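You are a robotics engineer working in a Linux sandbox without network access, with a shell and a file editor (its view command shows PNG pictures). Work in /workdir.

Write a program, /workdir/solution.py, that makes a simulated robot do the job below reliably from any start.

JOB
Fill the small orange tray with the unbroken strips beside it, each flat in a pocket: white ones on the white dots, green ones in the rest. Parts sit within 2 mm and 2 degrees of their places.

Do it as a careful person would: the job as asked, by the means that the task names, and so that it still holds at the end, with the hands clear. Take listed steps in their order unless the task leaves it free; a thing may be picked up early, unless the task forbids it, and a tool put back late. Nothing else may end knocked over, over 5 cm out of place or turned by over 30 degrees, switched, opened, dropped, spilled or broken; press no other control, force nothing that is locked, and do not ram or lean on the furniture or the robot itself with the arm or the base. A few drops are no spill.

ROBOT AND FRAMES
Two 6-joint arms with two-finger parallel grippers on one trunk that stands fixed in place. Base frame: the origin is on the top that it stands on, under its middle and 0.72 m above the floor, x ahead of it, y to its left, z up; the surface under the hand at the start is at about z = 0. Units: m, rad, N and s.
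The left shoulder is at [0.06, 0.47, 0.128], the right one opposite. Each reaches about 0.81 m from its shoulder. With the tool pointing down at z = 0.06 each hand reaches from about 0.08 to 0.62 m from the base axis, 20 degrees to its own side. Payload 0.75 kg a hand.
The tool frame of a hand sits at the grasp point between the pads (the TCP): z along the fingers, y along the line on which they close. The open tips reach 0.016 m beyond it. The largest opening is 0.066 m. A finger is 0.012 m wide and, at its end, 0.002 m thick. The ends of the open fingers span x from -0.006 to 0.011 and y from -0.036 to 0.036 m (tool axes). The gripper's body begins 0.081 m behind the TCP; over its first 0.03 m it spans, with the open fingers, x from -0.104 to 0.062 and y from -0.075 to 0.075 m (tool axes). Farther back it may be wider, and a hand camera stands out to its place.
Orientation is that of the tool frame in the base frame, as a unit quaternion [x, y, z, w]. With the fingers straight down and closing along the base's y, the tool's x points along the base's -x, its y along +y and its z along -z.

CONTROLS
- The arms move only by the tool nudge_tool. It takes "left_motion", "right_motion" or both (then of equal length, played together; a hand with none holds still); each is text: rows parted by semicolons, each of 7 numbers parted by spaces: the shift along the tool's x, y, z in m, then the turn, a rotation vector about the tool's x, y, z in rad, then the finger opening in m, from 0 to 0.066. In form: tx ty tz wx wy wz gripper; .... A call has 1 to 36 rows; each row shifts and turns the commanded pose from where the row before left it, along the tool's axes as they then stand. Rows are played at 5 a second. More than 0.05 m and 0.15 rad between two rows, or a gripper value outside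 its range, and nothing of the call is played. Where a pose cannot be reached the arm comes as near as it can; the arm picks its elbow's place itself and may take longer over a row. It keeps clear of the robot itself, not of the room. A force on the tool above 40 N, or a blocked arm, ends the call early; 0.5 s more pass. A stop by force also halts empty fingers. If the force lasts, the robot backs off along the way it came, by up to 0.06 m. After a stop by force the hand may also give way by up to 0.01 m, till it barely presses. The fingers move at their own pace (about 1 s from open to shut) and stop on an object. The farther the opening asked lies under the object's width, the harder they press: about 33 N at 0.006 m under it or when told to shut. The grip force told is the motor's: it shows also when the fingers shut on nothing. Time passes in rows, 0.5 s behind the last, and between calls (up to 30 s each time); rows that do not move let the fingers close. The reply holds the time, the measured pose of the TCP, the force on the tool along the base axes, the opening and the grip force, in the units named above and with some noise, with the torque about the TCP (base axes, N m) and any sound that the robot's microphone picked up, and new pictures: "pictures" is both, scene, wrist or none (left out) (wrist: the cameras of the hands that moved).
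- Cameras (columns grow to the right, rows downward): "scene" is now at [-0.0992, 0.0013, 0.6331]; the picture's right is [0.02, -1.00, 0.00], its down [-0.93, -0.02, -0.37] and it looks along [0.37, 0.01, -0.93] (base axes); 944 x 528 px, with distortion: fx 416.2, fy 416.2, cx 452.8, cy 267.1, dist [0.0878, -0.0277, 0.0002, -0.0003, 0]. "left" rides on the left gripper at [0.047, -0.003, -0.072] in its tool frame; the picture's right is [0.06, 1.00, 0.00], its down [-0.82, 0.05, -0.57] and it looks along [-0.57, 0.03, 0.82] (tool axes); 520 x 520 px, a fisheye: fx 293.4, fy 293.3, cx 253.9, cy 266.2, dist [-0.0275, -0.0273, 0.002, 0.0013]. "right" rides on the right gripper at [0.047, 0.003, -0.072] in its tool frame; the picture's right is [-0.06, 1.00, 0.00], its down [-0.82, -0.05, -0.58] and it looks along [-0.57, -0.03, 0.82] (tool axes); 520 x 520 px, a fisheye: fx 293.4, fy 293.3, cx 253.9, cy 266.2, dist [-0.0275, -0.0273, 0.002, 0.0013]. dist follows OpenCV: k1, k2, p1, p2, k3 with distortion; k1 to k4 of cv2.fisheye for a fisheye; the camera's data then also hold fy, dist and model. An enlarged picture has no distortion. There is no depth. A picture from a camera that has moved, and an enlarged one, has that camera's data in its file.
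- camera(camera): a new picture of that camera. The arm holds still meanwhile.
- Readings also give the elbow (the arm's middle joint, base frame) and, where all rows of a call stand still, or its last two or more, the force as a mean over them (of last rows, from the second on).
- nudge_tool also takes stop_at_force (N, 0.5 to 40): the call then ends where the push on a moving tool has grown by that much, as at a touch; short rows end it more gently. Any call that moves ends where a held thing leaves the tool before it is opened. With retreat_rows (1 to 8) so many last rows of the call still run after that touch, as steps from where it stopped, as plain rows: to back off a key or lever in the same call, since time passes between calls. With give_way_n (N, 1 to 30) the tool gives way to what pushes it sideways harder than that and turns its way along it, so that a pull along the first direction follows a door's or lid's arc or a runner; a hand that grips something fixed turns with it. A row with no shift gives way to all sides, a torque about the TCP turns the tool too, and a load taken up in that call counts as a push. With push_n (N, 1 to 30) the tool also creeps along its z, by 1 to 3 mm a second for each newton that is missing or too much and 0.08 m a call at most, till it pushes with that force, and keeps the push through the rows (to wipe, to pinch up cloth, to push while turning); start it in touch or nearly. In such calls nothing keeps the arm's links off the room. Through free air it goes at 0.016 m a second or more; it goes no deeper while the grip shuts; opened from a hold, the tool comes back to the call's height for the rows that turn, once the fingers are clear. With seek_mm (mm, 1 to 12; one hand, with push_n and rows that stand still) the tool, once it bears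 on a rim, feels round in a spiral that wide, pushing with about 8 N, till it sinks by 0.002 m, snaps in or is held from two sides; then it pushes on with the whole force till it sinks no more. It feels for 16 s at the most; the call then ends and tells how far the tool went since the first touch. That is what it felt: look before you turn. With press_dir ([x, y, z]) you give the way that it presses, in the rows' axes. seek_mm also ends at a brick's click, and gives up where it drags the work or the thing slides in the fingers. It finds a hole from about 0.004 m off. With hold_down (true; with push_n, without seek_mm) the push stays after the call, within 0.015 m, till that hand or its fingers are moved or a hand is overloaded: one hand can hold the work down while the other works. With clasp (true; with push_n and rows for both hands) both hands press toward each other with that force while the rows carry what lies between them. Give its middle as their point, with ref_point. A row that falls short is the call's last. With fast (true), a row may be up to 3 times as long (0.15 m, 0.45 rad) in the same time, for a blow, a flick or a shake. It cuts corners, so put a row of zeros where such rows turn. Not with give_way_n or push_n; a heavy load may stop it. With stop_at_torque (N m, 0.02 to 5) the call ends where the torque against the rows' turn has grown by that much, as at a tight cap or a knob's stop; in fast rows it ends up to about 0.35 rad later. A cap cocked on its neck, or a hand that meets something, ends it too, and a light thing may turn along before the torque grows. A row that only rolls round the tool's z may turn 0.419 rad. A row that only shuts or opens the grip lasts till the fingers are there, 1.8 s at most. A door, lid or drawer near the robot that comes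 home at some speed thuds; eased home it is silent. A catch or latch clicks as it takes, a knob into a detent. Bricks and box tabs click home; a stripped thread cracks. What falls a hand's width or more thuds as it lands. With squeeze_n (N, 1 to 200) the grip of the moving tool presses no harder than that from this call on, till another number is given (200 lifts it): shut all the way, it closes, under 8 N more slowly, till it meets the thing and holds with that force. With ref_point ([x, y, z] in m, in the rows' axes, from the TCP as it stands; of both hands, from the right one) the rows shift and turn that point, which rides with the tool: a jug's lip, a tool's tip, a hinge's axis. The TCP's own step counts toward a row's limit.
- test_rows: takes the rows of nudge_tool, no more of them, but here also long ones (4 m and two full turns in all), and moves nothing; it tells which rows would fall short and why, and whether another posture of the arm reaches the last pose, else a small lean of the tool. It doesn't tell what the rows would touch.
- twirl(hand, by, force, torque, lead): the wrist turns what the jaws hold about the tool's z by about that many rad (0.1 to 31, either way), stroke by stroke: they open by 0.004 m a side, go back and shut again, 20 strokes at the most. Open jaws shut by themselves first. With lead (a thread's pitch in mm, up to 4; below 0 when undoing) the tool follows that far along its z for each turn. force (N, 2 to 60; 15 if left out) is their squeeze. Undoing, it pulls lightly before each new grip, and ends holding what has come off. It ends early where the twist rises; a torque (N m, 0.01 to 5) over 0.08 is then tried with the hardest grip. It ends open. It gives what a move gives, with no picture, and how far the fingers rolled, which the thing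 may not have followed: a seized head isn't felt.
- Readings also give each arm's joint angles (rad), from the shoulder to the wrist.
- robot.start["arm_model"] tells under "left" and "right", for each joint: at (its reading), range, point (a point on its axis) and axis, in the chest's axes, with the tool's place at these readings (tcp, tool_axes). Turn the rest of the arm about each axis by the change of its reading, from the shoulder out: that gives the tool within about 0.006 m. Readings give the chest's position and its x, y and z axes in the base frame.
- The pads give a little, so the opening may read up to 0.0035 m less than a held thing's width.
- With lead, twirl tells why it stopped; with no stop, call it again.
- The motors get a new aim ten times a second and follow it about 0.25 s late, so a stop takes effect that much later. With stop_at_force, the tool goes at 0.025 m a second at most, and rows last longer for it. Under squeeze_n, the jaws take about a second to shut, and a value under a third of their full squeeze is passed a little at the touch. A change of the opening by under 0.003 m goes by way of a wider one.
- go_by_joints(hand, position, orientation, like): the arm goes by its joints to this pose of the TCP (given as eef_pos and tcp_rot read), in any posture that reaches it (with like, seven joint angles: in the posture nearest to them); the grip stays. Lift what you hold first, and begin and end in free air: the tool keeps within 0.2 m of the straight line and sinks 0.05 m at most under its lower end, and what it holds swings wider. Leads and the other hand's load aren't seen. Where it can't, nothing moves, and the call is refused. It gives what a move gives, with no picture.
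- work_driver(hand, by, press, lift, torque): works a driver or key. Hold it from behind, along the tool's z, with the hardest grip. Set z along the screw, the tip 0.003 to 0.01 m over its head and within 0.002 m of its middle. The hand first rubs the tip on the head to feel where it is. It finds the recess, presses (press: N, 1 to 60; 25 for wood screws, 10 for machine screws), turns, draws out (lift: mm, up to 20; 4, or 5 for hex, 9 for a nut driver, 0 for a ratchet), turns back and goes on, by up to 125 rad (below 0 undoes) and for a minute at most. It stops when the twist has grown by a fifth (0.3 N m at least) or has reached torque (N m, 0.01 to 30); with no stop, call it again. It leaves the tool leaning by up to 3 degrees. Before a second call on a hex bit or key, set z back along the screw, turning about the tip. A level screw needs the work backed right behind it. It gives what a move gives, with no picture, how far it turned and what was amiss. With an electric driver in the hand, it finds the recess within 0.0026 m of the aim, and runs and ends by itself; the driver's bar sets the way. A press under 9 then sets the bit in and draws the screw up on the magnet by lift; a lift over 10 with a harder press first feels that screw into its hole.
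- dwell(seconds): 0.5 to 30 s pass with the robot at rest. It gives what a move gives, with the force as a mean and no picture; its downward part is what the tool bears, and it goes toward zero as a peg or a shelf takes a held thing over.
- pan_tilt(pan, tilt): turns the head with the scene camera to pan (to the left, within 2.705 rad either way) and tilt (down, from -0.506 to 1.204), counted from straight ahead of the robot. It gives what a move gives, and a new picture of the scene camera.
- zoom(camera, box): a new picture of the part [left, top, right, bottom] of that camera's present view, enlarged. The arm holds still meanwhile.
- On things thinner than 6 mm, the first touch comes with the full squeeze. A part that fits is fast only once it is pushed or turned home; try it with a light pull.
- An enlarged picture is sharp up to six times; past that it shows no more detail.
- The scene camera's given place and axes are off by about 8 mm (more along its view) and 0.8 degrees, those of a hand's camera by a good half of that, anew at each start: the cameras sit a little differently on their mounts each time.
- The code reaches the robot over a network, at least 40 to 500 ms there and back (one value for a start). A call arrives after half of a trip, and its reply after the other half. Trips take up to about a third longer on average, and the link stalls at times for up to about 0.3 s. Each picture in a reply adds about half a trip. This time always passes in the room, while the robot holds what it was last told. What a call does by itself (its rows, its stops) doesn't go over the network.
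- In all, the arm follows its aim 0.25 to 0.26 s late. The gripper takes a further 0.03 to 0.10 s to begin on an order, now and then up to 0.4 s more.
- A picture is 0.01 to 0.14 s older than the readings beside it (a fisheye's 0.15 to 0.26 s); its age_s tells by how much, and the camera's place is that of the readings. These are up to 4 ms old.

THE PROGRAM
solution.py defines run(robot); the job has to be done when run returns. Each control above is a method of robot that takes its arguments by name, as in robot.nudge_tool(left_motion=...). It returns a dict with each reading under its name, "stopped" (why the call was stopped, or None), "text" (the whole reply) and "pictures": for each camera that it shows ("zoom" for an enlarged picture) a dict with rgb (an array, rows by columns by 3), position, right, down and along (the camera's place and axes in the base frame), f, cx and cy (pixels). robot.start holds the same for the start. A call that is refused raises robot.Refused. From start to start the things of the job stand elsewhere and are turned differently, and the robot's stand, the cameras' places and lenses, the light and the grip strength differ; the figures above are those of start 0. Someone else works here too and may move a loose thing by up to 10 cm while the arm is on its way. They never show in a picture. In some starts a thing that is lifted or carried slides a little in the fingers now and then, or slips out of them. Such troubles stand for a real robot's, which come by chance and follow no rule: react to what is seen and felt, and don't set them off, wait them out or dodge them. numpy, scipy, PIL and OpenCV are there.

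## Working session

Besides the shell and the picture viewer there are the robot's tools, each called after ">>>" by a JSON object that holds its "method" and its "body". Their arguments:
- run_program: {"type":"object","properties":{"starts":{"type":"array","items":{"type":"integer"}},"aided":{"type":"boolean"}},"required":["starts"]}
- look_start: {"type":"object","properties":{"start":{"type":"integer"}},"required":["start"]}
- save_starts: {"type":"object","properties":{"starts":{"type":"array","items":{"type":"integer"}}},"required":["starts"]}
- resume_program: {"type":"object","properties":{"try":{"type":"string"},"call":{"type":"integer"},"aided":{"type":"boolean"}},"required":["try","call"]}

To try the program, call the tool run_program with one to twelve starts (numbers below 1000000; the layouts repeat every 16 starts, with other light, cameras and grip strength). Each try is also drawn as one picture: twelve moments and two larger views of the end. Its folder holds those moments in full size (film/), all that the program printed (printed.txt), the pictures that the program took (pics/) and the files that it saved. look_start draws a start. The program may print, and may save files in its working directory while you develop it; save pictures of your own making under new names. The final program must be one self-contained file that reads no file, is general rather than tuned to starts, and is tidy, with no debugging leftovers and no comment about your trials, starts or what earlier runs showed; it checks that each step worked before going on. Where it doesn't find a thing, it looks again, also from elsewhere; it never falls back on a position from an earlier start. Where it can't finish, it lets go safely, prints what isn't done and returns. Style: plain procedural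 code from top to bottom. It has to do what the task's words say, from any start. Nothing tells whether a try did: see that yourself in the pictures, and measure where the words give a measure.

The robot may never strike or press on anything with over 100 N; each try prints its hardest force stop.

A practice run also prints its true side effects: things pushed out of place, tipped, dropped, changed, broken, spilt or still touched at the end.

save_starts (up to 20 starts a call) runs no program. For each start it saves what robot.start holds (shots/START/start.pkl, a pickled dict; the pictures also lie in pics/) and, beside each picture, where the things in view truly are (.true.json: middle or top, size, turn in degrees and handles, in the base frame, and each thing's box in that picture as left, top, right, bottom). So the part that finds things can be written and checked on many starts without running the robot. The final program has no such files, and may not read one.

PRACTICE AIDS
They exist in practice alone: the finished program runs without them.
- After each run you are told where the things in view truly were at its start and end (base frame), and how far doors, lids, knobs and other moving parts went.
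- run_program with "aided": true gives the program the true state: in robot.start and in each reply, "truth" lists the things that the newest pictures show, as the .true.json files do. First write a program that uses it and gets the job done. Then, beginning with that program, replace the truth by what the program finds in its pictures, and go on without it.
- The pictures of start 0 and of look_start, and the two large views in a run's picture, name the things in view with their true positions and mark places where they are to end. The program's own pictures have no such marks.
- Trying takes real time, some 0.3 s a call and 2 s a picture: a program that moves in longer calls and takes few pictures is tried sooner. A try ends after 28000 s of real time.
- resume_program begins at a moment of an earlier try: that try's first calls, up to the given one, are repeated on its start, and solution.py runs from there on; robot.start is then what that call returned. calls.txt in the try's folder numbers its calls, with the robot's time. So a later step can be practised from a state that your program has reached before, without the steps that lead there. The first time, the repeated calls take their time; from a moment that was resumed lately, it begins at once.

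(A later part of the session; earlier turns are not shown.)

```bash
cd /workdir && cat dev/p2_see.py dev/p2_tray.py
```

```text
# ---------------------------------------------------------------- the fingers

def finger_corners(side, gap):
    """The outline of a finger's end in the tool frame: outer edge, tip, far edge."""
    corners = np.array([[0.01163, 0.01038, -0.004], [0.0075, 0.00185, 0.016], [0.0075, -0.00006, 0.016],
                        [-0.00225, -0.00014, 0.01582], [-0.00941, 0.00187, -0.004]])
    return (corners + [0, gap / 2, 0]) * [1, side, 1]


def fit_fingers(pic, guess, gap):
    """The tool's pose in its camera, from the dark fingers against the table, and the share of edge points that agree."""
    light = np.log(cv2.GaussianBlur(pic["rgb"].mean(2).astype(np.float32), (0, 0), 0.7) + 40)
    points, along = [], []
    for side in (1, -1):
        corners = finger_corners(side, gap)
        for a, b in corners[[[0, 1], [2, 3], [3, 4]]]:
            points += list(np.linspace(a, b, 16)[3:-3])
            along += [side * (b - a) / norm(b - a)] * 10
    points, along = np.array(points), np.array(along)

    def light_at(pixels):
        return cv2.remap(light, pixels.astype(np.float32), None, cv2.INTER_LINEAR)

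    seen, normals = edge_normals(pic, guess, points, along)
    shifts = np.mgrid[-60:61, -60:61].reshape(2, -1).T[:, None]
    for finger in (slice(0, 30), slice(30, 60)):
        spots = seen[finger] + shifts
        contrast = light_at(spots + 3 * normals[finger]) - light_at(spots - 3 * normals[finger])
        seen[finger] += shifts[np.minimum(contrast, 0.5).sum(1).argmax()]
    T = guess
    offsets = np.arange(-4, 4.1, 0.25)
    for scale in (2.0, 0.5, 0.3):
        T, miss = fit_pose(pic, T, points, along, seen, guess, [0.02, 0.02, 0.02, 0.01, 0.01, 0.01], scale)
        pixels, normals = edge_normals(pic, T, points, along)
        slope = np.gradient(np.exp(light_at(pixels[:, None] + offsets[:, None] * normals[:, None])), axis=1)
        seen = pixels + normals * peak_places(slope, offsets, 2.0)[:, None]
    return T, np.mean(miss < 0.5)


def peak_places(slope, offsets, width):
    """Where each row of slopes peaks, to a fraction of a step."""
    near = np.abs(offsets - offsets[slope.argmax(1)][:, None]) < width
    weight = (np.maximum(slope - 0.5 * slope.max(1, keepdims=True), 0) + 1e-9) * near
    return (weight * offsets).sum(1) / weight.sum(1)


def clear_view(pic, tool_in_camera, gap):
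    """The pixels of a hand camera that lie clear of the fingers and of the picture's border."""
    mask = cv2.circle(np.zeros(pic["rgb"].shape[:2], np.uint8), (round(pic["cx"]), round(pic["cy"])), round(pic["f"]), 1, -1)
    for side in (1, -1):
        c = finger_corners(side, gap)
        outline = np.vstack([np.linspace(3 * c[0] - 2 * c[1], c[1], 9), c[2], np.linspace(c[3], 3 * c[4] - 2 * c[3], 9)])
        cv2.fillPoly(mask, [np.round(project(pic, tool_in_camera, outline)).astype(np.int32)], 0)
    return cv2.erode(mask, np.ones((5, 5)), borderValue=0)


# ---------------------------------------------------------------- the strips

def strip_outline(side_count, end_count):
    """Points round a strip's top face, with the edges' outward normals."""
    rows = []
    for side in (1, -1):
        for x in np.linspace(-0.46, 0.46, side_count) * LENGTH:
            rows.append([x, side * WIDTH / 2, 0, 0, side, 0])
        for y in np.linspace(-0.35, 0.35, end_count) * WIDTH:
            rows.append([side * LENGTH / 2, y, 0, side, 0, 0])
    return np.hsplit(np.array(rows), 2)


def marble_maps(view):
    """For each colour: where a view has that hue, and a level that drops by about 1 at such a strip's edge."""
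    view = cv2.GaussianBlur(view, (0, 0), 0.6) + 5
    neutral = (view.min(2) > 60) & (view.max(2) < 1.3 * view.min(2))
    grey = np.median(view[neutral], axis=0) if neutral.any() else np.float32(128)
    red, green, blue = np.moveaxis(view / grey, -1, 0)
    ground = np.maximum(cv2.morphologyEx(blue, cv2.MORPH_OPEN, np.ones((35, 35))), 0.8)
    white = (blue > 1.2 * ground) & (blue > 0.82 * red) & (green > 0.9 * red) & (green < 1.13 * red)
    greenish = (green > 1.15 * red) & (green > blue) & (green > 0.35)
    return {"white": (white, np.log(blue) / 0.25), "green": (greenish, (green - red) / 0.12)}, green < 0.55


def find_strips(pic, T, half_x, half_y):
    """Strips of full length whose tops lie near the plane z = 0 of frame T, the clearest first."""
    maps, dark = marble_maps(plan_view(pic, T, half_x, half_y, 0.001))
    outline, outward = strip_outline(12, 3)
    face = np.array([[x, y, 0] for x in np.linspace(-0.032, 0.032, 12) for y in (-0.004, 0, 0.004)])
    options = []
    for colour, (hue, level) in maps.items():
        hue, hue_or_dark = (cv2.morphologyEx(mask.astype(np.float32), cv2.MORPH_CLOSE, np.ones((3, 3)))
                            for mask in (hue, hue | dark))
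        spots = 2 * np.argwhere(cv2.blur(hue, (7, 7))[::2, ::2] > 0.7)[:32000, ::-1]
        layers = np.dstack([hue, hue_or_dark, level])

        def layers_at(points):
            return cv2.remap(layers, (spots[:, None] + 1000 * points[:, :2]).astype(np.float32), None, cv2.INTER_LINEAR)

        for yaw in np.radians(np.arange(0, 180, 3)) if len(spots) else []:
            on, inside, outside = (layers_at(apply(moved(rz=yaw), points))
                                   for points in (face, outline - 0.002 * outward, outline + 0.002 * outward))
            cover, or_hidden, _ = on.reshape(-1, 12, 3, 3).mean(2).T
            cover[[0, 1, -2, -1]] = or_hidden[[0, 1, -2, -1]]     # an end may reach under the robot
            edge = np.clip(inside[..., 2] - outside[..., 2], 0, 1)
            sides = np.minimum(edge[:, :12].mean(1), edge[:, 15:27].mean(1))
            score = (0.7 * sides + 0.3 * edge[:, outward[:, 0] != 0].mean(1)) * cover.mean(0)
            score *= np.minimum(cover[0] + cover[1], cover[-1] + cover[-2]) > 1.2
            options += [(score[i], colour, *(spots[i] / 1000 - [half_x, half_y]), yaw) for i in np.flatnonzero(score > 0.55)]
    strips = []
    for score, colour, x, y, yaw in sorted(options, reverse=True):
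        others = [np.abs(apply(inv(s["pose"]), np.array([x, y, 0]))) for s in strips if s["colour"] == colour]
        if not any(along < 0.05 and across < 0.011 for along, across, _ in others):
            strips.append({"colour": colour, "pose": moved(x, y, rz=yaw), "score": score})
    return strips


def strip_edges(pic, T, colour, span, end_factor=1):
    """Looks across a strip's outline for its edge. Gives the points, their directions, the pixels and which of them count."""
    points, outward = strip_outline(44, 12)
    along = np.cross([0, 0, 1.0], outward)
    offsets = np.arange(-span - 3, span + 3.1, 0.25)
    pixels, normals = edge_normals(pic, T, points, along)
    normals[outward[:, 0] != 0] *= end_factor
    rgb = colours_at(pic, pixels[:, None] + offsets[:, None] * normals[:, None])
    mix, drop = ([-1.0, 1.0, 0.0], 0.65) if colour == "green" else ([0.0, 0.1, 0.3], 0.82)
    level = gaussian_filter1d(rgb @ mix, 2, axis=1)
    inside, outside = level[:, :-24], level[:, 24:]
    slope = -np.gradient(level, axis=1)[:, 12:-12]
    is_edge = (slope > 0.6) & (inside > 0) & (np.minimum(outside, level[:, 18:-6]) < drop * inside)
    near = np.abs(offsets[12:-12] - offsets[12 + (slope * is_edge).argmax(1)][:, None]) < 1.6
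    seen = pixels + normals * peak_places(slope * near, offsets[12:-12], 1.6)[:, None]
    good = is_edge.any(1)
    if "clear" in pic:
        good &= cv2.remap(pic["clear"], seen[None].astype(np.float32), None, cv2.INTER_NEAREST)[0] > 0
    return points, along, seen, good


def fit_strip(pic, guess, colour, spread, ends=(1, -1)):
    """The pose of a strip's top face in the camera, from its sides and the given ends; None if these don't show."""
    T = guess
    for span, end_factor in ((8, 3 if len(ends) == 1 else 1), (4, 1), (2.5, 1)):
        points, along, seen, good = strip_edges(pic, T, colour, span, end_factor)
        good &= np.isin(along[:, 1], (0, *ends))
        T, miss = fit_pose(pic, T, points[good], along[good], seen[good], guess, spread, span * end_factor / 5)
    good[good] = miss < 0.8
    parts = [along[:, 0] == 1, along[:, 0] == -1] + [along[:, 1] == end for end in ends]
    pic["debug"] = (seen, good, T, np.array([good[part].mean() for part in parts]))
    return T if min(good[part].mean() for part in parts) >= 0.25 else None


# ---------------------------------------------------------------- the tray

def pocket_poses():
    """The herringbone's pockets in the order of filling, at the height of the ribs' tops.

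    Each x axis points to the end that stands out past the strips laid before it, where the fingers have room."""
    a, b = CELL_LENGTH, CELL_WIDTH
    outer = moved(rz=-np.pi / 4) @ moved((a - b) / 2, -(a + b) / 2)
    columns = [(moved(rz=np.pi / 4), -1), (outer, 1), (moved(rz=np.pi) @ outer, 1)]
    return ([middle @ moved(k * b, side * k * b, RIB_Z) for middle, side in columns for k in range(-2, 3)],
            [side for _, side in columns for _ in range(5)])


def ridge_points():
    """Points on the middle lines of the ribs and the rim, with their directions and widths."""
    rows = {}
    for cell in POCKETS:
        for side in (1, -1):
            spots = [((x, side * CELL_WIDTH / 2, 0), 0) for x in np.linspace(-0.45, 0.45, 14) * CELL_LENGTH]
            spots += [((side * CELL_LENGTH / 2, y, 0), 1) for y in np.linspace(-0.3, 0.3, 4) * CELL_WIDTH]
            for spot, axis in spots:
                point = apply(cell, np.array(spot))
                rows[tuple(np.round(point / 0.003))] = np.r_[point, cell[:3, axis], RIB_WIDTH]
    for turn in np.arange(4) * np.pi / 2:
        side = moved(rz=turn)
        for y in np.linspace(-0.94, 0.94, 50) * RIM_HALF:
            rows[turn, y] = np.r_[apply(side, np.array([RIM_HALF, y, RIB_Z])), side[:3, 1], RIM_WIDTH]
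    table = np.array(list(rows.values()))
    return table[:, :3], table[:, 3:6], table[:, 6]


POCKETS, FREE_SIDE = pocket_poses()                 # the free side is that of the pocket to be filled next
SEATED = moved(z=FLOOR_Z + HEIGHT - RIB_Z)          # the top of a strip in its pocket
RIDGE_POINTS, RIDGE_ALONG, RIDGE_WIDTH = ridge_points()


def is_orange(rgb):
    return (rgb[..., 0] > 1.2 * rgb[..., 1]) & (rgb[..., 0] > 1.3 * rgb[..., 2])


def find_orange_square(pic):
    """The rough pose of an orange square of the tray's size on the table, or None."""
    step, middle = 0.004, moved(0.3, 0.0, RIB_Z)
    orange = is_orange(plan_view(pic, inv(told_pose(pic)) @ middle, 0.5, 0.7, step)).astype(np.float32)
    y, x = np.mgrid[-45:46, -45:46] * step
    best = (0.6, None)
    for yaw in np.radians(np.arange(-45, 45, 2)):
        out = np.maximum(np.abs(x * np.cos(yaw) + y * np.sin(yaw)), np.abs(y * np.cos(yaw) - x * np.sin(yaw))) - RIM_HALF
        inner, outer = np.abs(out + 0.006) < 0.007, np.abs(out - 0.01) < 0.007
        _, score, _, at = cv2.minMaxLoc(cv2.filter2D(orange, -1, inner / inner.sum() - outer / outer.sum()))
        if score > best[0]:
            best = (score, middle @ moved(at[0] * step - 0.5, at[1] * step - 0.7, -RIB_Z, rz=yaw))
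    log("square", best[0])
    return best[1]


def find_ridges(pic, T, reach):
    """Looks across each rib for its light top. Gives the indices of those found and their pixels."""
    step = 1e-4
    offsets = np.arange(-reach - 0.0024, reach + 0.0024, step)
    across = np.cross(RIDGE_ALONG, [0, 0, 1.0])
    rgb = colours_at(pic, project(pic, T, RIDGE_POINTS[:, None] + offsets[:, None] * across[:, None]))
    slope = gaussian_filter1d(rgb[..., 1], 1.5, axis=1, order=1)
    rows = np.arange(len(rgb))[:, None]
    half = np.round(RIDGE_WIDTH / 2 / step).astype(int)[:, None]
    middles = np.arange(24, len(offsets) - 24)
    score = np.minimum(slope[rows, middles - half], -slope[rows, middles + half])
    score *= rgb[:, middles, 0] > 1.06 * rgb[:, middles, 1]
    best = middles[score.argmax(1)][:, None]
    good = score.max(1) > 1.5
    flanks = []
    for sign in (1, -1):
        near = best - sign * half + np.arange(-5, 6)
        weight = np.maximum(sign * slope[rows, near], 0) ** 2 + 1e-9
        flanks.append((weight * offsets[near]).sum(1) / weight.sum(1))
        beside = rgb[rows, best - sign * (half + 7)][:, 0]
        good &= (beside[:, 0] > 1.2 * beside[:, 1]) | (RIDGE_WIDTH == RIM_WIDTH)
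    good &= np.abs(flanks[1] - flanks[0] - RIDGE_WIDTH) < 0.0003
    found = RIDGE_POINTS + across * ((flanks[0] + flanks[1]) / 2)[:, None]
    return np.flatnonzero(good), project(pic, T, found[good])


def shift_onto_ridges(pic, T, reach, turns):
    """Slides and turns the tray in its plane to where its ribs cover the most light lines."""
    half = 0.12
    view = plan_view(pic, T @ moved(z=RIB_Z), half + reach, half + reach, 0.0005)
    lines = cv2.morphologyEx(view[..., 1], cv2.MORPH_TOPHAT, np.ones((9, 9)))
    lines = np.minimum(lines, 40) * (view[..., 0] > 1.08 * view[..., 1])
    lines = cv2.GaussianBlur(lines, (0, 0), 2)[::2, ::2]
    best = (-1.0, T)
    for turn in turns:
        spots = np.round((apply(moved(rz=turn), RIDGE_POINTS)[:, :2] + half) * 1000).astype(int)
        model = np.zeros((241, 241), np.float32)
        model[spots[:, 1], spots[:, 0]] = 1
        _, score, _, at = cv2.minMaxLoc(cv2.matchTemplate(lines, model, cv2.TM_CCORR))
        if score > best[0]:
            best = (score, T @ moved(at[0] / 1000 - reach, at[1] / 1000 - reach, rz=turn))
    return best[1]


def fit_tray(pic, guess, reach, laid):
    """The tray's pose in the camera, from its ribs and the strips laid in it, and how many points agree with it."""
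    T = prior = shift_onto_ridges(pic, guess, reach, np.arange(-4, 5) * min(reach * 1.2, 0.03))
    for span, scale in ((0.004, 3.0), (0.003, 1.0), (0.0015, 0.5), (0.0006, 0.3)):
        index, seen = find_ridges(pic, T, span)
        marks = [np.hstack([RIDGE_POINTS[index], RIDGE_ALONG[index], seen])]
        for strip in laid.values():
            place = strip["pose"]
            points, along, seen, good = strip_edges(pic, T @ place, strip["colour"], round(2 + 1500 * span))
            good &= np.cross(along, inv(T @ place)[:3, 3] - points)[:, 2] > 0       # edges whose side face is turned away
            marks.append(np.hstack([apply(place, points), along @ place[:3, :3].T, seen])[good][::3])
        points, along, seen = np.hsplit(np.vstack(marks), [3, 6])
        if len(index) < 20:
            return guess, 0
        T, miss = fit_pose(pic, T, points, along, seen, prior, [0.005, 0.005, 0.005, 0.05, 0.05, 0.05], scale)
    pic["debug2"] = (len(index), int((miss[:len(index)] < 0.5).sum()), len(miss), int((miss < 0.5).sum()))
    return T, int((miss < 0.5).sum())
```

```bash
cd /workdir && cat dev/p3_move.py dev/lib.py; cat dev/old/p1_base.py | head -80
```

```text
# ---------------------------------------------------------------- moving an arm

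DOWN = moved(ry=np.pi)                                      # a tool that points down, in a level frame
TIP = moved(0.0026, 0.0, 0.016)                             # the middle of the fingers' ends, in the tool frame
CARRY_Z = 0.056                                             # the tool's height on its way across the table
FRICTION = np.array([5.5, 12.0, 8.0, 2.5, 2.0, 4.0]) / 1000   # how far each joint trails its command, rad


def new_arm(start, hand):
    model, used = start["arm_model"][hand], [0, 1, 3, 4, 5, 6]
    chest = np.array(start["chest position"])
    arm = {"hand": hand, "side": 1 if hand == "left" else -1, "at": np.array(model["at"])[used],
           "points": np.array(model["point"])[used] + chest, "axes": np.array(model["axis"])[used],
           "home": pose(Rotation.from_matrix(np.array(model["tool_axes"]).T).as_matrix(), model["tcp"] + chest),
           "range": np.array(model["range"])[used], "offset": np.zeros(6), "opening": 0.066, "strip": None}
    arm["read"] = arm["command"] = arm["at"]
    return arm


def forward(arm, joints):
    """The tool's pose and Jacobian at these joint angles."""
    T, axes, points = np.eye(4), [], []
    turns = Rotation.from_rotvec(arm["axes"] * (joints - arm["at"])[:, None]).as_matrix()
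    for axis, point, turn in zip(arm["axes"], arm["points"], turns):
        axes.append(T[:3, :3] @ axis)
        points.append(apply(T, point))
        T = T @ pose(turn, point - turn @ point)
    T = T @ arm["home"]
    return T, np.vstack([np.cross(axes, T[:3, 3] - points).T, np.transpose(axes)])


def inverse(arm, T, joints=None):
    """Joint angles that put the tool at T, near the given ones or else with the elbow up."""
    if joints is None:
        way = T[:2, 3] - arm["points"][0, :2]
        bearing = np.arctan2(way[1], way[0])
        roll = (yaw_of(T @ DOWN) - bearing + np.pi) % (2 * np.pi) - np.pi
        joints = np.array([-arm["side"] * bearing, 0.1, 2.0, 0.0, 1.04, arm["side"] * roll])
    for _ in range(30):
        now, J = forward(arm, joints)
        miss = np.r_[T[:3, 3] - now[:3, 3], six(T @ inv(now))[3:]]
        step = np.linalg.solve(J.T @ J + 1e-7 * np.eye(6), J.T @ miss)
        joints = joints + step / max(1.0, np.abs(step).max() / 0.3)
        if np.abs(step).max() < 1e-6:
            break
    return joints


def sag(joints):
    """How far the arm's weight pulls each joint past its command."""
    upper, fore = np.sin(joints[1] + 0.197), np.sin(joints[1] + joints[2])
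    return np.array([0.0, 0.019 * upper + 0.0105 * fore, 0.0105 * fore, 0.0, 0.0, 0.0])


def tool_pose(arm):
    """Where the tool is, by its readings and the measured offsets of its joints."""
    return forward(arm, arm["read"] + arm["offset"])[0]


def read_pose(arm, reply):
    return pose(Rotation.from_quat(reply[arm["hand"] + "_tcp_rot"]).as_matrix(), reply[arm["hand"] + "_eef_pos"])


def note_reply(arm, reply):
    arm["read"] = inverse(arm, read_pose(arm, reply), np.delete(reply[arm["hand"] + "_joint angles"], 2))
    arm["gap"] = reply[arm["hand"] + "_finger_gap"]


def rows_through(arm, commands):
    """The rows that lead from the present command through these joint commands."""
    poses = [forward(arm, joints)[0] for joints in [arm["command"]] + list(commands)]
    rows = [np.r_[six(inv(a) @ b), arm["opening"]] for a, b in zip(poses, poses[1:])]
    return {arm["hand"] + "_motion": "; ".join(" ".join(f"{value:.7f}" for value in row) for row in rows)}


def play(robot, arm, commands, **options):
    """Plays joint commands, one a row. Gives False if the robot ended the move early or fell short."""
    for first in range(0, len(commands), 36):
        part = commands[first:first + 36]
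        reply = robot.nudge_tool(**rows_through(arm, part), **options)
        note_reply(arm, reply)
        arm["command"] = part[-1]
        if reply["stopped"] or "out of reach" in reply["text"]:
            arm["command"] = arm["read"] - sag(arm["read"])
            arm["adrift"] = True
            return False
    return True


def jump(robot, arm, T):
    """Goes through free air to a pose, which also fixes the command that later rows start from."""
    joints = inverse(arm, T)
    reply = robot.go_by_joints(hand=arm["hand"], position=T[:3, 3].tolist(), like=np.insert(joints, 2, 0).tolist(),
                               orientation=Rotation.from_matrix(T[:3, :3]).as_quat().tolist())
    note_reply(arm, reply)
    arm["command"], arm["adrift"] = joints, False


def straight_way(arm, begin, end, pace):
    """Joint angles, one set a row, that take the tool along a straight line between two postures."""
    a, b = forward(arm, begin)[0], forward(arm, end)[0]
    turn = arm["side"] * ((end[5] - end[0]) - (begin[5] - begin[0]))
    rest = six(inv(moved(rz=turn) @ a) @ b)[3:]
    count = int(np.ceil(max(norm(b[:3, 3] - a[:3, 3]) / pace, (abs(turn) + norm(rest)) / 0.12, 1)))
    way = [begin]
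    for share in np.arange(1, count + 1) / count:
        T = moved(rz=share * turn) @ a @ moved(0, 0, 0, *(share * rest))
        T[:3, 3] = a[:3, 3] + share * (b[:3, 3] - a[:3, 3])
        way.append(inverse(arm, T, way[-1]))
    return way[1:]


def commands_along(arm, legs):
    """Commands for straight legs of (pose, step a row), each joint led by what friction holds it back."""
    way = [arm["read"] + arm["offset"]]
    for T, pace in legs:
        way += straight_way(arm, way[-1], inverse(arm, T), pace)
    commands, lead = [], np.zeros(6)
    for before, joints in zip(way, way[1:]):
        lead = np.clip(lead + np.clip((joints - before) / 0.002, -1, 1), -1, 1)
        commands.append(joints - arm["offset"] - sag(joints) + lead * FRICTION)
    return commands + [commands[-1], commands[-1] - lead * FRICTION / 2]


def travel(robot, arm, *legs):
    if not play(robot, arm, commands_along(arm, legs)):
        raise RuntimeError("a move ended early")


def settle(robot, arm, goal, tolerance, pace=0.004):
    """Goes to a pose and corrects until the fingertips read within the tolerances along the tool's axes."""
    aim = goal
    for attempt in range(6):
        travel(robot, arm, (aim, pace))
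        miss = (inv(goal @ TIP) @ tool_pose(arm) @ TIP)[:3, 3]
        log("   settle", miss * 1e3)
        if np.all(np.abs(miss) < tolerance):
            return
        aim = aim @ moved(*np.clip(-miss * (0.5 if attempt else 0.2), -0.001, 0.001))


def rest(robot, arm, opening):
    """Takes the push off the joints, then moves the fingers."""
    play(robot, arm, [arm["read"] - sag(arm["read"])])
    arm["opening"] = opening
    play(robot, arm, [arm["command"]])


def rise(robot, arm):
    """Goes straight up to the carrying height. After a move that ended early, it also fixes the command anew."""
    up = moved(z=max(CARRY_Z - tool_pose(arm)[2, 3], 0.0)) @ tool_pose(arm)
    if up[2, 3] - tool_pose(arm)[2, 3] > 0.012:
        play(robot, arm, commands_along(arm, [(up, 0.01)]))
    if arm["adrift"]:
        jump(robot, arm, moved(z=0.01) @ forward(arm, arm["read"])[0])


def station(arm, T):
    """The place, clear of the robot's body, where a hand turns to or from the heading of pose T."""
    return moved(0.22, arm["side"] * 0.19, CARRY_Z, rz=yaw_of(T @ DOWN)) @ DOWN


def go_over(robot, arm, T, height):
    """Takes the hand to that height over a pose, by way of its station unless it is there already."""
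    rise(robot, arm)
    now, goal = tool_pose(arm), moved(z=height) @ T
    legs = []
    if norm(six(inv(now) @ goal) / [0.06, 0.06, 0.06, 0.5, 0.5, 0.3]) > 1:
        legs = [(station(arm, now), 0.035), (station(arm, goal), 0.035), (moved(z=max(CARRY_Z - goal[2, 3], 0)) @ goal, 0.03)]
    arm["parked"] = False
    travel(robot, arm, *legs, (goal, 0.01))


def park(robot, arm):
    """Takes the hand out of the other hand's way and out of the head camera's view of the work."""
    place = moved(0.30, arm["side"] * 0.46, 0.2) @ DOWN
    if "parked" not in arm:
        jump(robot, arm, place)
    elif not arm["parked"]:
        go_over(robot, arm, place, 0.0)
    arm["parked"] = True


def can_reach(robot, arm, T, margin):
    """Whether the hand can come down to a pose, with that margin toward the head's pole and its own base."""
    joints = inverse(arm, T)
    spare = np.minimum(joints - arm["offset"] - arm["range"][:, 0], arm["range"][:, 1] - joints + arm["offset"])
    if np.any(spare < [0.15, 0.15, 0.45, 0.15, 0.15, 0.17]) or norm(forward(arm, joints)[0] - T) > 1e-3:
        return False
    poses = [T] + [moved(*margin * way / norm(way)) @ T for way in (-T[:2, 3], arm["points"][0, :2] - T[:2, 3])]
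    way = [inverse(arm, moved(z=height) @ P, joints) for height in (0.03, 0.0) for P in poses]
    turn = np.linspace(inverse(arm, station(arm, tool_pose(arm))), inverse(arm, station(arm, T)), 4)
    rows = rows_through(arm, [*turn, *way, *(way - arm["offset"])])
    return "every row is in reach" in robot.test_rows(**rows)["text"]


def look(robot, arm):
    """A picture from the hand's camera, with the camera's pose and the pixels that the fingers leave clear."""
    reply = robot.nudge_tool(**rows_through(arm, [arm["command"]]), pictures="wrist")
    note_reply(arm, reply)
    pic = reply["pictures"][arm["hand"]]
    if "eye" not in arm:
        tool, share = fit_fingers(pic, inv(told_pose(pic)) @ read_pose(arm, reply), arm["gap"])
        log("fingers", share, six(inv(tool)) * 1e3)
        if share < 0.7:
            raise RuntimeError("the fingers don't show clearly")
        arm["eye"] = inv(tool)
    pic["pose"], pic["clear"] = tool_pose(arm) @ arm["eye"], clear_view(pic, inv(arm["eye"]), arm["gap"])
    return pic
import sys, pickle, numpy as np, cv2
def load_code(*parts):
    g={}
    exec('\n'.join(open(f'/workdir/dev/{p}.py').read() for p in parts), g)
    g['log']=lambda *a: None; g['keep']=lambda *a,**k: None
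    return g
def records(run):
    out=[]
    with open(f'/workdir/runs/{run}/log.pkl','rb') as f:
        while True:
            try: out.append(pickle.load(f))
            except Exception: break
    return out
def sheet(imgs, cols, path):
    h=max(i.shape[0] for i in imgs); w=max(i.shape[1] for i in imgs)
    rows=(len(imgs)+cols-1)//cols
    S=np.zeros((rows*h,cols*w,3),np.uint8)
    for k,i in enumerate(imgs): S[k//cols*h:k//cols*h+i.shape[0],k%cols*w:k%cols*w+i.shape[1]]=i
    cv2.imwrite(path,S[...,::-1])
np.set_printoptions(precision=1, suppress=True, linewidth=200)
import numpy as np
import cv2
from numpy.linalg import inv, norm
from scipy.ndimage import gaussian_filter1d
from scipy.spatial.transform import Rotation

# The parts, in metres. The tray's frame lies on the table under its middle.
LENGTH, WIDTH, HEIGHT = 0.07232, 0.0144, 0.008
CELL_LENGTH, CELL_WIDTH = 0.07482, 0.0169
RIB_WIDTH, RIM_WIDTH, RIM_HALF = 0.0014, 0.0031, 0.1026
FLOOR_Z, RIB_Z = 0.0057, 0.0085


# ---------------------------------------------------------------- poses and cameras

def pose(rotation, position):
    T = np.eye(4)
    T[:3, :3], T[:3, 3] = rotation, position
    return T


def moved(x=0.0, y=0.0, z=0.0, rx=0.0, ry=0.0, rz=0.0):
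    return pose(Rotation.from_rotvec([rx, ry, rz]).as_matrix(), [x, y, z])


def six(T):
    """Position and rotation vector of a pose: the inverse of moved()."""
    return np.r_[T[:3, 3], Rotation.from_matrix(T[:3, :3]).as_rotvec()]


def apply(T, points):
    return points @ T[:3, :3].T + T[:3, 3]


def yaw_of(T):
    return np.arctan2(T[1, 0], T[0, 0])


def told_pose(pic):
    axes = np.array([pic["right"], pic["down"], pic["along"]]).T
    return pose(Rotation.from_matrix(axes).as_matrix(), pic["position"])


def project(pic, T, points):
    """Pixels of points given in a frame whose pose in the camera is T."""
    x, y, z = np.moveaxis(apply(T, points), -1, 0)
    k = pic.get("dist", np.zeros(5))
    if pic.get("model") == "fisheye":
        r = np.hypot(x, y) + 1e-12
        angle = np.minimum(np.arctan2(r, z), 1.5)
        a2 = angle * angle
        scale = angle * (1 + a2 * (k[0] + a2 * (k[1] + a2 * (k[2] + a2 * k[3])))) / r
    else:
        r2 = (x * x + y * y) / (z * z)
        scale = (1 + r2 * (k[0] + r2 * (k[1] + r2 * k[4]))) / z
    return np.stack([pic["f"] * x * scale + pic["cx"], pic.get("fy", pic["f"]) * y * scale + pic["cy"]], -1)


def colours_at(pic, pixels):
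    """Colours at a two-dimensional array of pixels; black outside the picture."""
    return cv2.remap(pic["rgb"].astype(np.float32), pixels.astype(np.float32), None, cv2.INTER_LINEAR)


def plan_view(pic, T, half_x, half_y, step):
    """The plane z = 0 of frame T as seen from above: columns along x, rows along y."""
    nx, ny = round(half_x / step), round(half_y / step)
    x, y = np.meshgrid(np.arange(-nx, nx + 1) * step, np.arange(-ny, ny + 1) * step)
    return colours_at(pic, project(pic, T, np.stack([x, y, 0 * x], -1)))


def edge_normals(pic, T, points, along):
    """Pixels of edge points and the edges' unit normals in the picture."""
    pixels = project(pic, T, points)
    t = project(pic, T, points + 1e-4 * along) - pixels
    return pixels, np.stack([-t[:, 1], t[:, 0]], 1) / (norm(t, axis=1)[:, None] + 1e-12)


def fit_pose(pic, T, points, along, seen, prior, spread, scale):
    """Robustly moves T so that the edges run through the seen pixels. Gives the pose and the misses."""
    for _ in range(8):
```

```bash
cd /workdir && cat dev/x1.py; cat dev/t_fit.py; cat dev/t_scene.py
```

```text
def look(robot, arm):
    pic = robot.camera(camera=arm["hand"])["pictures"][arm["hand"]]
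    pic["fingers"] = finger_mask(pic, inv(arm["eye"]), arm["gap"])
    pic["pose"] = tool_pose(arm) @ arm["eye"]
    return pic

def zoom_on(robot, pic, points):
    pixels = project(pic, inv(told_pose(pic)), points)
    size = pic["rgb"].shape[1::-1]
    box = np.r_[np.clip(pixels.min(0), 0, size), np.clip(pixels.max(0), 0, size)]
    return robot.zoom(camera="scene", box=[int(v) for v in box])["pictures"]["zoom"]

SQUARE = np.array([[1, 1, 0], [1, -1, 0], [-1, -1, 0], [-1, 1, 0.]])
def level(T, z=None):
    return moved(T[0, 3], T[1, 3], T[2, 3] if z is None else z, rz=yaw_of(T))

def run(robot):
    robot = Spy(robot)
    arms = [new_arm(robot.start, hand) for hand in ("left", "right")]
    for arm in arms:
        arm["park"] = moved(0.30, arm["side"] * 0.46, 0.2) @ DOWN
        jump(robot, arm, arm["park"])
    wide = robot.pan_tilt(pan=0, tilt=1.2)["pictures"]["scene"]
    tray = moved(0.165, 0.005, rz=0.0175)
    pic = zoom_on(robot, wide, apply(tray, SQUARE * 0.13))
    T, n = fit_tray(pic, inv(told_pose(pic)) @ tray, 0.03)
    camera = level(told_pose(pic) @ T, 0) @ inv(T)
    camera[:2, 3] = pic["position"][:2]
    tray = camera @ T
    log("tray", n, six(tray) * 1e3)
    keep("tray", pic=pic, T=T)
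    F = moved(0.2, 0, HEIGHT)
    pic = zoom_on(robot, wide, apply(F, SQUARE * [0.28, 0.44, 0]))
    keep("scene", pic=pic, camera=camera)
    strips = [s for s in find_strips(pic, inv(camera) @ F, 0.28, 0.44) if 0.064 < s["length"] < 0.082]
    log(len(strips))
    for s in strips: s["pose"] = F @ s["pose"]
    for arm in arms:
        hand, side = arm["hand"], arm["side"]
        station = lambda yaw, z=0.06: moved(0.22, side * 0.2, z, rz=yaw) @ DOWN
        jump(robot, arm, station(-side * 0.8, 0.13))
        reply = robot.nudge_tool(**rows_through(arm, [arm["command"]]), pictures="wrist")
        pic = reply["pictures"][hand]
        T, k = fit_fingers(pic, inv(told_pose(pic)) @ read_pose(arm, reply), reply[hand + "_finger_gap"])
        arm["eye"] = inv(T)
        log("fingers", k, six(arm["eye"]) * 1e3)
        for z in (0.11, 0.06):
            travel(robot, arm, (tray @ moved(0.02, 0, z, rz=-side * 0.785) @ DOWN, 0.03))
            pic = look(robot, arm)
            T, n = fit_tray(pic, inv(pic["pose"]) @ tray, 0.035)
            arm["offset"] = inverse(arm, tray @ inv(T) @ inv(arm["eye"])) - arm["read"]
            log("offset", n, arm["offset"] * 1e3)
        mine = sorted([s for s in strips if s["pose"][1, 3] * side > 0], key=lambda s: norm(s["pose"][:2, 3] - [0.2, side * 0.2]))
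        for colour, along, pocket in (("green", 0.0, 7 + side * 5), ("white", 0.027, 6 + side * 5)):
            s = [x for x in mine if x["colour"] == colour][0]
            S = min([s["pose"], s["pose"] @ moved(rz=np.pi)], key=lambda T: abs(inverse(arm, T @ DOWN)[5]))
            grip = moved(along, 0, -0.004) @ DOWN @ inv(TIP)
            arm["opening"] = 0.03
            travel(robot, arm, (moved(z=0.05) @ S @ grip, 0.035), (moved(z=0.028) @ S @ grip, 0.012))
            for h in (0.0, None):
                pic = look(robot, arm)
                if h is not None:
                    c = min(find_strips(pic, inv(pic["pose"]) @ S, 0.08, 0.06), key=lambda c: norm(c["pose"][:2, 3]))
                    log("coarse", c["colour"], c["length"], c["width"], six(c["pose"]) * 1e3)
                    S = S @ c["pose"] @ moved(rz=0 if c["pose"][0, 0] > 0 else np.pi)
                T, k = fit_strip(pic, inv(pic["pose"]) @ S, colour, [0.005, 0.005, 0.005, 0.02, 0.02, 0.05])
                keep("strip", pic=pic, guess=inv(pic["pose"]) @ S, colour=colour, T=T, eye=arm["eye"])
                S = pic["pose"] @ T
                log("strip", k * 100, six(S)[:3] * 1e3, S[2, :2] * 1e3, "tip", six(inv(S) @ tool_pose(arm) @ TIP @ DOWN) * 1e3)
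                if h is not None:
                    travel(robot, arm, (moved(z=0.012) @ S @ grip, 0.008), (moved(z=0.001) @ S @ grip, 0.004))
                    inch(robot, arm, S @ grip)
            set_opening(robot, arm, 0.006)
            log("gap", arm["gap"], robot.last[hand + "_finger_force"])
            travel(robot, arm, (moved(z=0.04) @ S @ grip, 0.012))
            pic = look(robot, arm)
            T, k = fit_strip(pic, inv(arm["eye"]) @ inv(grip), colour, [0.005, 0.001, 0.003, 0.02, 0.03, 0.02])
            keep("held", pic=pic, guess=inv(arm["eye"]) @ inv(grip), colour=colour, T=T, eye=arm["eye"])
            grip = inv(arm["eye"] @ T)
            log("held", arm["gap"], k * 100, six(grip @ TIP @ DOWN) * 1e3)
            P = tray @ POCKETS[pocket] @ moved(z=HEIGHT)
            travel(robot, arm, (moved(z=0.035) @ P @ grip, 0.035), (moved(z=0.012) @ P @ grip, 0.008))
            seen = tray
            for h in (0.003, 0.002, -0.004, None):
                pic = look(robot, arm)
                Tt, n = fit_tray(pic, inv(pic["pose"]) @ seen, 0.012)
                T, k = fit_strip(pic, inv(arm["eye"]) @ inv(grip), colour, [0.005, 0.001, 0.003, 0.02, 0.03, 0.02])
                keep("over", pic=pic, guess=inv(arm["eye"]) @ inv(grip), colour=colour, T=T, Tt=Tt, eye=arm["eye"])
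                grip = inv(arm["eye"] @ T)
                seen = pic["pose"] @ Tt
                P = seen @ POCKETS[pocket] @ moved(z=HEIGHT)
                log("over", n, k * 100, "grip", six(grip @ TIP @ DOWN) * 1e3, "rel", six(inv(P) @ pic["pose"] @ T) * 1e3)
                if h is None: break
                if h != 0.002: travel(robot, arm, (P @ moved(z=h) @ grip, 0.003))
                if h > 0: inch(robot, arm, P @ moved(z=h) @ grip)
            set_opening(robot, arm, 0.02)
            travel(robot, arm, (moved(z=0.02) @ tool_pose(arm), 0.006))
            pic = look(robot, arm)
            Tt, n = fit_tray(pic, inv(pic["pose"]) @ seen, 0.012)
            guess = Tt @ POCKETS[pocket] @ moved(z=HEIGHT + FLOOR_Z - RIB_Z)
            T, k = fit_strip(pic, guess, colour, [0.005, 0.005, 0.003, 0.2, 0.05, 0.05])
            keep("laid", pic=pic, guess=guess, colour=colour, T=T, Tt=Tt, eye=arm["eye"])
            log("laid", n, k * 100, six(inv(guess) @ T) * 1e3)
            travel(robot, arm, (moved(z=0.02) @ tool_pose(arm), 0.02))
        travel(robot, arm, (arm["park"], 0.035))
    keep("tray", pic=zoom_on(robot, wide, apply(tray, SQUARE * 0.13)))
from lib import *
globals().update(load_code('p1_base','p2_see','p2_tray'))
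for run in ('008_start5','008_start8','008_start12'):
  R=records(run)
  print(fit_tray(R[0][2]['pic'],R[0][2]['T'],0.03,{})[1], fit_tray(R[0][2]['pic'],R[0][2]['T']@moved(rz=np.pi/2),0.03,{})[1])
  for tag,n,d in R:
    if tag in('laid','strip','held'):
        pic=d['pic']; pic['clear']=cv2.erode(1-pic['fingers'],np.ones((3,3)),borderValue=0); out=[]
        for ends in ((1,-1),(1,)):
            T=fit_strip(pic,d['guess'],d['colour'],[0.005, 0.005, 0.005, 0.02, 0.05, 0.05],ends)
            X=inv(d['guess'])@pic['debug'][2]
            out+=[T is not None,pic['debug'][3]*100,apply(X,np.array([0.029,0,0]))*1e3,round(six(X)[4]*1e3)]
        print(tag,n,d['colour'],*out)
from lib import *
import json,time
globals().update(load_code('p1_base','p2_see'))
F=moved(0.17,0,0.008)
def check(n,p,cam):
    t=json.load(open(f'../shots/{n}/pics/000_scene.true.json')); t=t if isinstance(t,list) else t['things']
    P=np.array([x['centre'][:2] for x in t if x['name']=='marble strip'])
    t0=time.time(); ps=find_strips(p,inv(cam)@F,0.3,0.44); t0=time.time()-t0
    ok=[];bad=[];hit=set()
    for x in ps:
        c=(F@x['pose'])[:2,3]; d=norm(P-c,axis=1)
        if d.min()<0.028 and d.argmin() not in hit: hit.add(d.argmin()); ok.append(x['score'])
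        else: bad.append(f"{x['colour'][0]}({c[0]:.2f},{c[1]:.2f}){x['score']:.2f}")
    print(n,f'{t0:.1f}s',len(ok),np.sort(ok)[:3]*100,'miss',[P[i].tolist() for i in range(15) if i not in hit],len(bad),*bad[:4])
for n in (5,8,12):
    d=records(f'008_start{n}')[1][2]; check(n,d['pic'],d['camera'])
for n in range(36):
    p=pickle.load(open(f'../shots/{n}/start.pkl','rb'))['pictures']['scene']
    check(n,p,told_pose(p))
```

```bash
cd /workdir && sed -n 80,130p dev/old/p1_base.py; ls runs; ls runs/008_start5; cat runs/008_start5/out.txt | head -60
```

```text
    for _ in range(8):
        pixels, normals = edge_normals(pic, T, points, along)
        miss = ((seen - pixels) * normals).sum(1)
        J = np.stack([((project(pic, T @ moved(*d), points) - pixels) * normals).sum(1) / 1e-5
                      for d in 1e-5 * np.eye(6)], 1)
        weight = 1 / (scale ** 2 + miss ** 2)
        pull = 1 / np.square(spread)
        step = np.linalg.solve((J.T * weight) @ J + np.diag(pull), (J.T * weight) @ miss + pull * six(inv(T) @ prior))
        T = T @ moved(*step)
    return T, np.abs(miss)


# ---------------------------------------------------------------- the tray

def pocket_poses():
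    """The herringbone of three columns of five: each pocket's middle at the height of the ribs' tops."""
    a, b = CELL_LENGTH, CELL_WIDTH
    columns = [(-b - a / 2, -b / 2, 0.0), (-b / 2, -a / 2, np.pi / 2), (a / 2 - b, -a - b / 2, 0.0)]
    cells = [moved(rz=-np.pi / 4) @ moved(u - k * b, v - k * b, rz=turn) for u, v, turn in columns for k in range(5)]
    middle = np.mean([cell[:2, 3] for cell in cells], 0)
    return [moved(*-middle, RIB_Z) @ cell for cell in cells]


def ridge_points():
    """Points on the middle lines of the ribs and the rim, with their directions and widths."""
    rows = {}
    for cell in POCKETS:
        for side in (1, -1):
            spots = [((x, side * CELL_WIDTH / 2, 0), 0) for x in np.linspace(-0.45, 0.45, 14) * CELL_LENGTH]
            spots += [((side * CELL_LENGTH / 2, y, 0), 1) for y in np.linspace(-0.3, 0.3, 4) * CELL_WIDTH]
            for spot, axis in spots:
                point = apply(cell, np.array(spot))
                rows[tuple(np.round(point / 0.003))] = np.r_[point, cell[:3, axis], RIB_WIDTH]
    for turn in np.arange(4) * np.pi / 2:
        side = moved(rz=turn)
        for y in np.linspace(-0.94, 0.94, 50) * RIM_HALF:
            rows[turn, y] = np.r_[apply(side, np.array([RIM_HALF, y, RIB_Z])), side[:3, 1], RIM_WIDTH]
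    table = np.array(list(rows.values()))
    return table[:, :3], table[:, 3:6], table[:, 6]


POCKETS = pocket_poses()
RIDGE_POINTS, RIDGE_ALONG, RIDGE_WIDTH = ridge_points()


def find_ridges(pic, T, reach):
    """Looks across each rib for its light top. Gives the indices of those found and their pixels."""
    step = 1e-4
    offsets = np.arange(-reach - 0.0024, reach + 0.0024, step)
    across = np.cross(RIDGE_ALONG, [0, 0, 1.0])
    rgb = colours_at(pic, project(pic, T, RIDGE_POINTS[:, None] + offsets[:, None] * across[:, None]))
002_start1
003_start0
004_start0
005_start0
005_start3
005_start4
006_start0
006_start3
007_start3
007_start4
007_start5
007_start8
008_start12
008_start5
008_start8
009_start12
009_start5
010_start8
011_start8
012_start8
calls.txt
film
film.png
log.pkl
out.txt
pics
printed.txt
solution.py
[4 5s] tray 637 [175.4   2.1  -0.    0.   -0.   15.3]
[5 5s] 15
[7 8s] fingers 0.9666666666666667 [  44.6   -0.8  -69.7 -497.9 -458.1 1449.8]
[9 11s] offset 571 [-52.6  -0.9 -11.5  93.8  16.6  25.4]
[11 13s] offset 494 [-52.   -2.2 -12.3  93.   19.3  24. ]
[13 16s] coarse green 0.074 0.015 [ 4.5 -4.   0.   0.   0.   0. ]
[13 16s] strip [ 95.8 100.  100. ] [143.6 180.3  12.2] [-38.8   4.1] tip [ -6.4   5.4  17.5  -4.  -33.1   3. ]
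[14 18s]    inch [ 1.6 -0.3  0.8  1.3] [-1.9  0.2  6.4 -0.3 -4.4 -1.9]
[15 20s]    inch [-0.3  0.  -1.3  1.5] [-0.8 -6.5  0.   1.  -6.   3.2]
[16 20s]    inch [-0.2  1.1 -0.5  1.3] [ 0.7 12.1  0.2  0.8 -1.6  2.9]
[17 22s]    inch [ 0.3 -0.9  0.7  0.2] [-1.2 11.4  0.3  1.7  0.7 -2. ]
[18 22s]    inch [-0.1 -0.4 -0.3 -1.3] [ 1.  -9.3 -0.4 -1.  -5.7  0.4]
[19 23s]    inch [ 0.1  2.1 -0.4  1.3] [-0.9  0.8  1.1 -1.8  1.1  1.3]
[20 24s]    inch [ 0.3 -1.9  1.   3. ] [-0.7  7.3 -0.6  0.1 -1.8  5.4]
[21 25s]    inch [-0.1 -0.4  0.9  2.8] [ -1.2 -13.2  -0.8   3.1  -3.1  -0.4]
[22 26s]    inch [-0.7  0.5 -0.9  3.2] [  1.6 -13.    2.5   0.1  -2.    4.8]
[23 26s] strip [ 83.3 100.  100. ] [143.7 179.4  11.6] [-38.5   0.4] tip [-0.7  0.4 -2.6 13.5  8.1 -5.7]
[24 28s] gap 0.006 0.0
[26 30s] held 0.006 [17.7 21.4 64.3] [ 1.8 -1.3 -3.9 15.4  4.9 19.4]
[28 33s] over 379 [33.3  0.  78.6] grip [ 2.4 -1.5 -8.8 14.2 22.6 23.2] rel [ -3.5  -1.6  17.2   1.5 -18.9  -3.3]
[29 36s]    inch [ 0.3  2.2 -2.9  2.5] [-6.3 10.6 -2.1  5.   0.4 -4.1]
[30 37s]    inch [-0.  -0.9  0.1 -4.4] [-0.2 10.5 -0.6 -0.5  1.  -0.6]
[31 38s]    inch [-0.5  1.  -0.4 -1.7] [ 0.6 -2.1  5.4  1.9 -5.1 -5.5]
[32 39s]    inch [ 0.1  0.1 -1.1  0.6] [-0.1 11.   2.8  2.7  0.7  0.6]
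[33 40s]    inch [ 0.   0.3 -0.7  0.6] [-0.1 14.8  1.  -0.4 -0.2  0.6]
[34 41s]    inch [ 0.3 -0.1  1.3 -1.5] [-0.  16.1 -1.6 -1.1  2.4 -1.3]
[35 42s]    inch [ 0.  -0.1  0.1 -1. ] [  0.7 -14.2   6.3  -4.2  -6.9   0.3]
[36 42s] over 331 [26.  0.  0.] grip [  2.5  -0.9 -19.2  12.3  14.3  28.1] rel [ 0.8 -1.6 13.  10.   9.7 -3.2]
[36 42s]    inch [  0.5   1.4 -10.9   3.3] [  0.7 -14.2   6.3  -4.2  -6.9   0.3]
[37 43s]    inch [ 0.1  1.8 -7.5  0.3] [-1.  22.7  3.4 -2.2 -7.   3.8]
[38 44s]    inch [ 0.   1.8 -7.5  0.5] [-0.2 26.4  2.8 -4.4 -2.6  0.6]
[39 45s]    inch [ 0.   1.9 -7.5  0.5] [-0.  31.   0.8 -5.7 -0.1  0.9]
[40 46s]    inch [ 0.   1.9 -7.5  3.5] [-0.9 31.8  6.1 -4.4 -5.5  2.7]
[41 47s]    inch [ 0.1  2.  -7.5  1.9] [-2.2 36.7  3.5 -1.8 -2.5  3.4]
[42 48s]    inch [ 0.   1.9 -7.6  4.5] [-1.6 35.9 11.5 -4.1 -6.9  2.6]
[43 49s]    inch [ 0.   2.3 -7.5  0.8] [-2.5 44.6  1.5 -2.8  1.2  1.9]
[44 50s]    inch [ 0.1  2.3 -7.5  3.3] [-2.4 43.8  9.7 -4.2 -3.3  0.4]
[45 50s] over 317 [20.8  7.1  0. ] grip [  1.4  -1.1 -21.5  12.2  22.   21.8] rel [ 2.6 -2.1 12.  45.6  0.7  0.7]
[47 52s] over 312 [25.   7.1  0. ] grip [  2.   -0.9 -22.6  11.1  22.4  30.2] rel [  1.5  -1.2  12.7 -10.1 -14.3  -5.2]
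[50 60s] laid 339 [ 19.8  71.4 100. ] [  -1.9    1.9   -1.2 -195.1   -0.2    6.6]
[53 66s] coarse white 0.073 0.015 [ 4. -4.  0.  0.  0.  0.]
[53 66s] strip [ 96.9 100.  100. ] [199.  203.   10.7] [-32.3  -5.1] tip [ 18.3   2.8  20.1   1.8 -26.1  -0.6]
[54 68s]    inch [ 1.4 -0.5  0.9  1.5] [-0.3  2.   4.  -0.6 -2.1  0.1]
[55 69s]    inch [ 0.2 -0.3  0.   3.3] [ 0.8 -9.9 -1.  -4.4 -3.9 10. ]
[56 69s] strip [ 77.1 100.  100. ] [199.  202.6  10.1] [-44.    2.1] tip [26.5 -0.6 -3.2 -4.4 -8.7 -5.8]
[57 70s] gap 0.0136 19.7
[59 72s] held 0.0136 [ 74.   0. 100.] [26.4 -0.2 -4.9 -2.8 30.5 -7.1]
[61 76s] over 268 [ 71.9  64.3 100. ] grip [ 26.4  -0.3  -2.7  -0.2 -15.1  -8.8] rel [-3.1  7.7 10.6 -4.4 44.2 19.8]
[62 78s]    inch [ 1.   1.3 -0.1  1.2] [ 2.1 -8.4 10.7 -3.8 -3.1  3.1]
[63 79s]    inch [-0.6 -0.8  0.1  3.6] [ 0.   2.5 -5.4  1.2  6.2  3.1]
[64 80s]    inch [-0.8  0.9  0.1 -3.7] [-0.3 -1.4  2.5  5.3 -1.5  0.1]
[65 81s]    inch [ 0.9 -1.   0.   3.1] [-0.2 -0.3  0.5  0.9 -1.7 -1.3]
[66 82s]    inch [-0.9  0.1 -0.2 -5.4] [ 0.9  0.7 -0.8 -0.8 -1.8 -0.2]
[67 83s]    inch [ 0.7  0.7 -0.4  1. ] [-0.7  1.2 -1.   0.5  6.8 -4.1]
[68 84s]    inch [ 0.6 -1.8 -0.2  1.4] [ 0.7 10.4  0.7 -4.8 -4.2  2.6]
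[69 85s]    inch [-0.   0.3 -1.1  3.3] [-0.3 -1.4  6.6  0.5 -9.5  3. ]
[70 86s]    inch [-0.5  1.1 -0.9 -5.4] [-0.6 15.2 -6.1  2.4 10.3 -1.9]
[71 86s] over 223 [ 64.6 100.  100. ] grip [26.8 -0.2 -3.  -3.7 14.4 -3.6] rel [  0.2  -0.3   3.3   5.1 -35.4  -1.1]
[71 86s]    inch [ 0.   0.5 -2.3  1.1] [-0.6 15.2 -6.1  2.4 10.3 -1.9]
[72 87s]    inch [ 0.   0.5 -2.1  1.3] [ 0.6 13.1  2.2 -2.3 -1.9  2.2]
```

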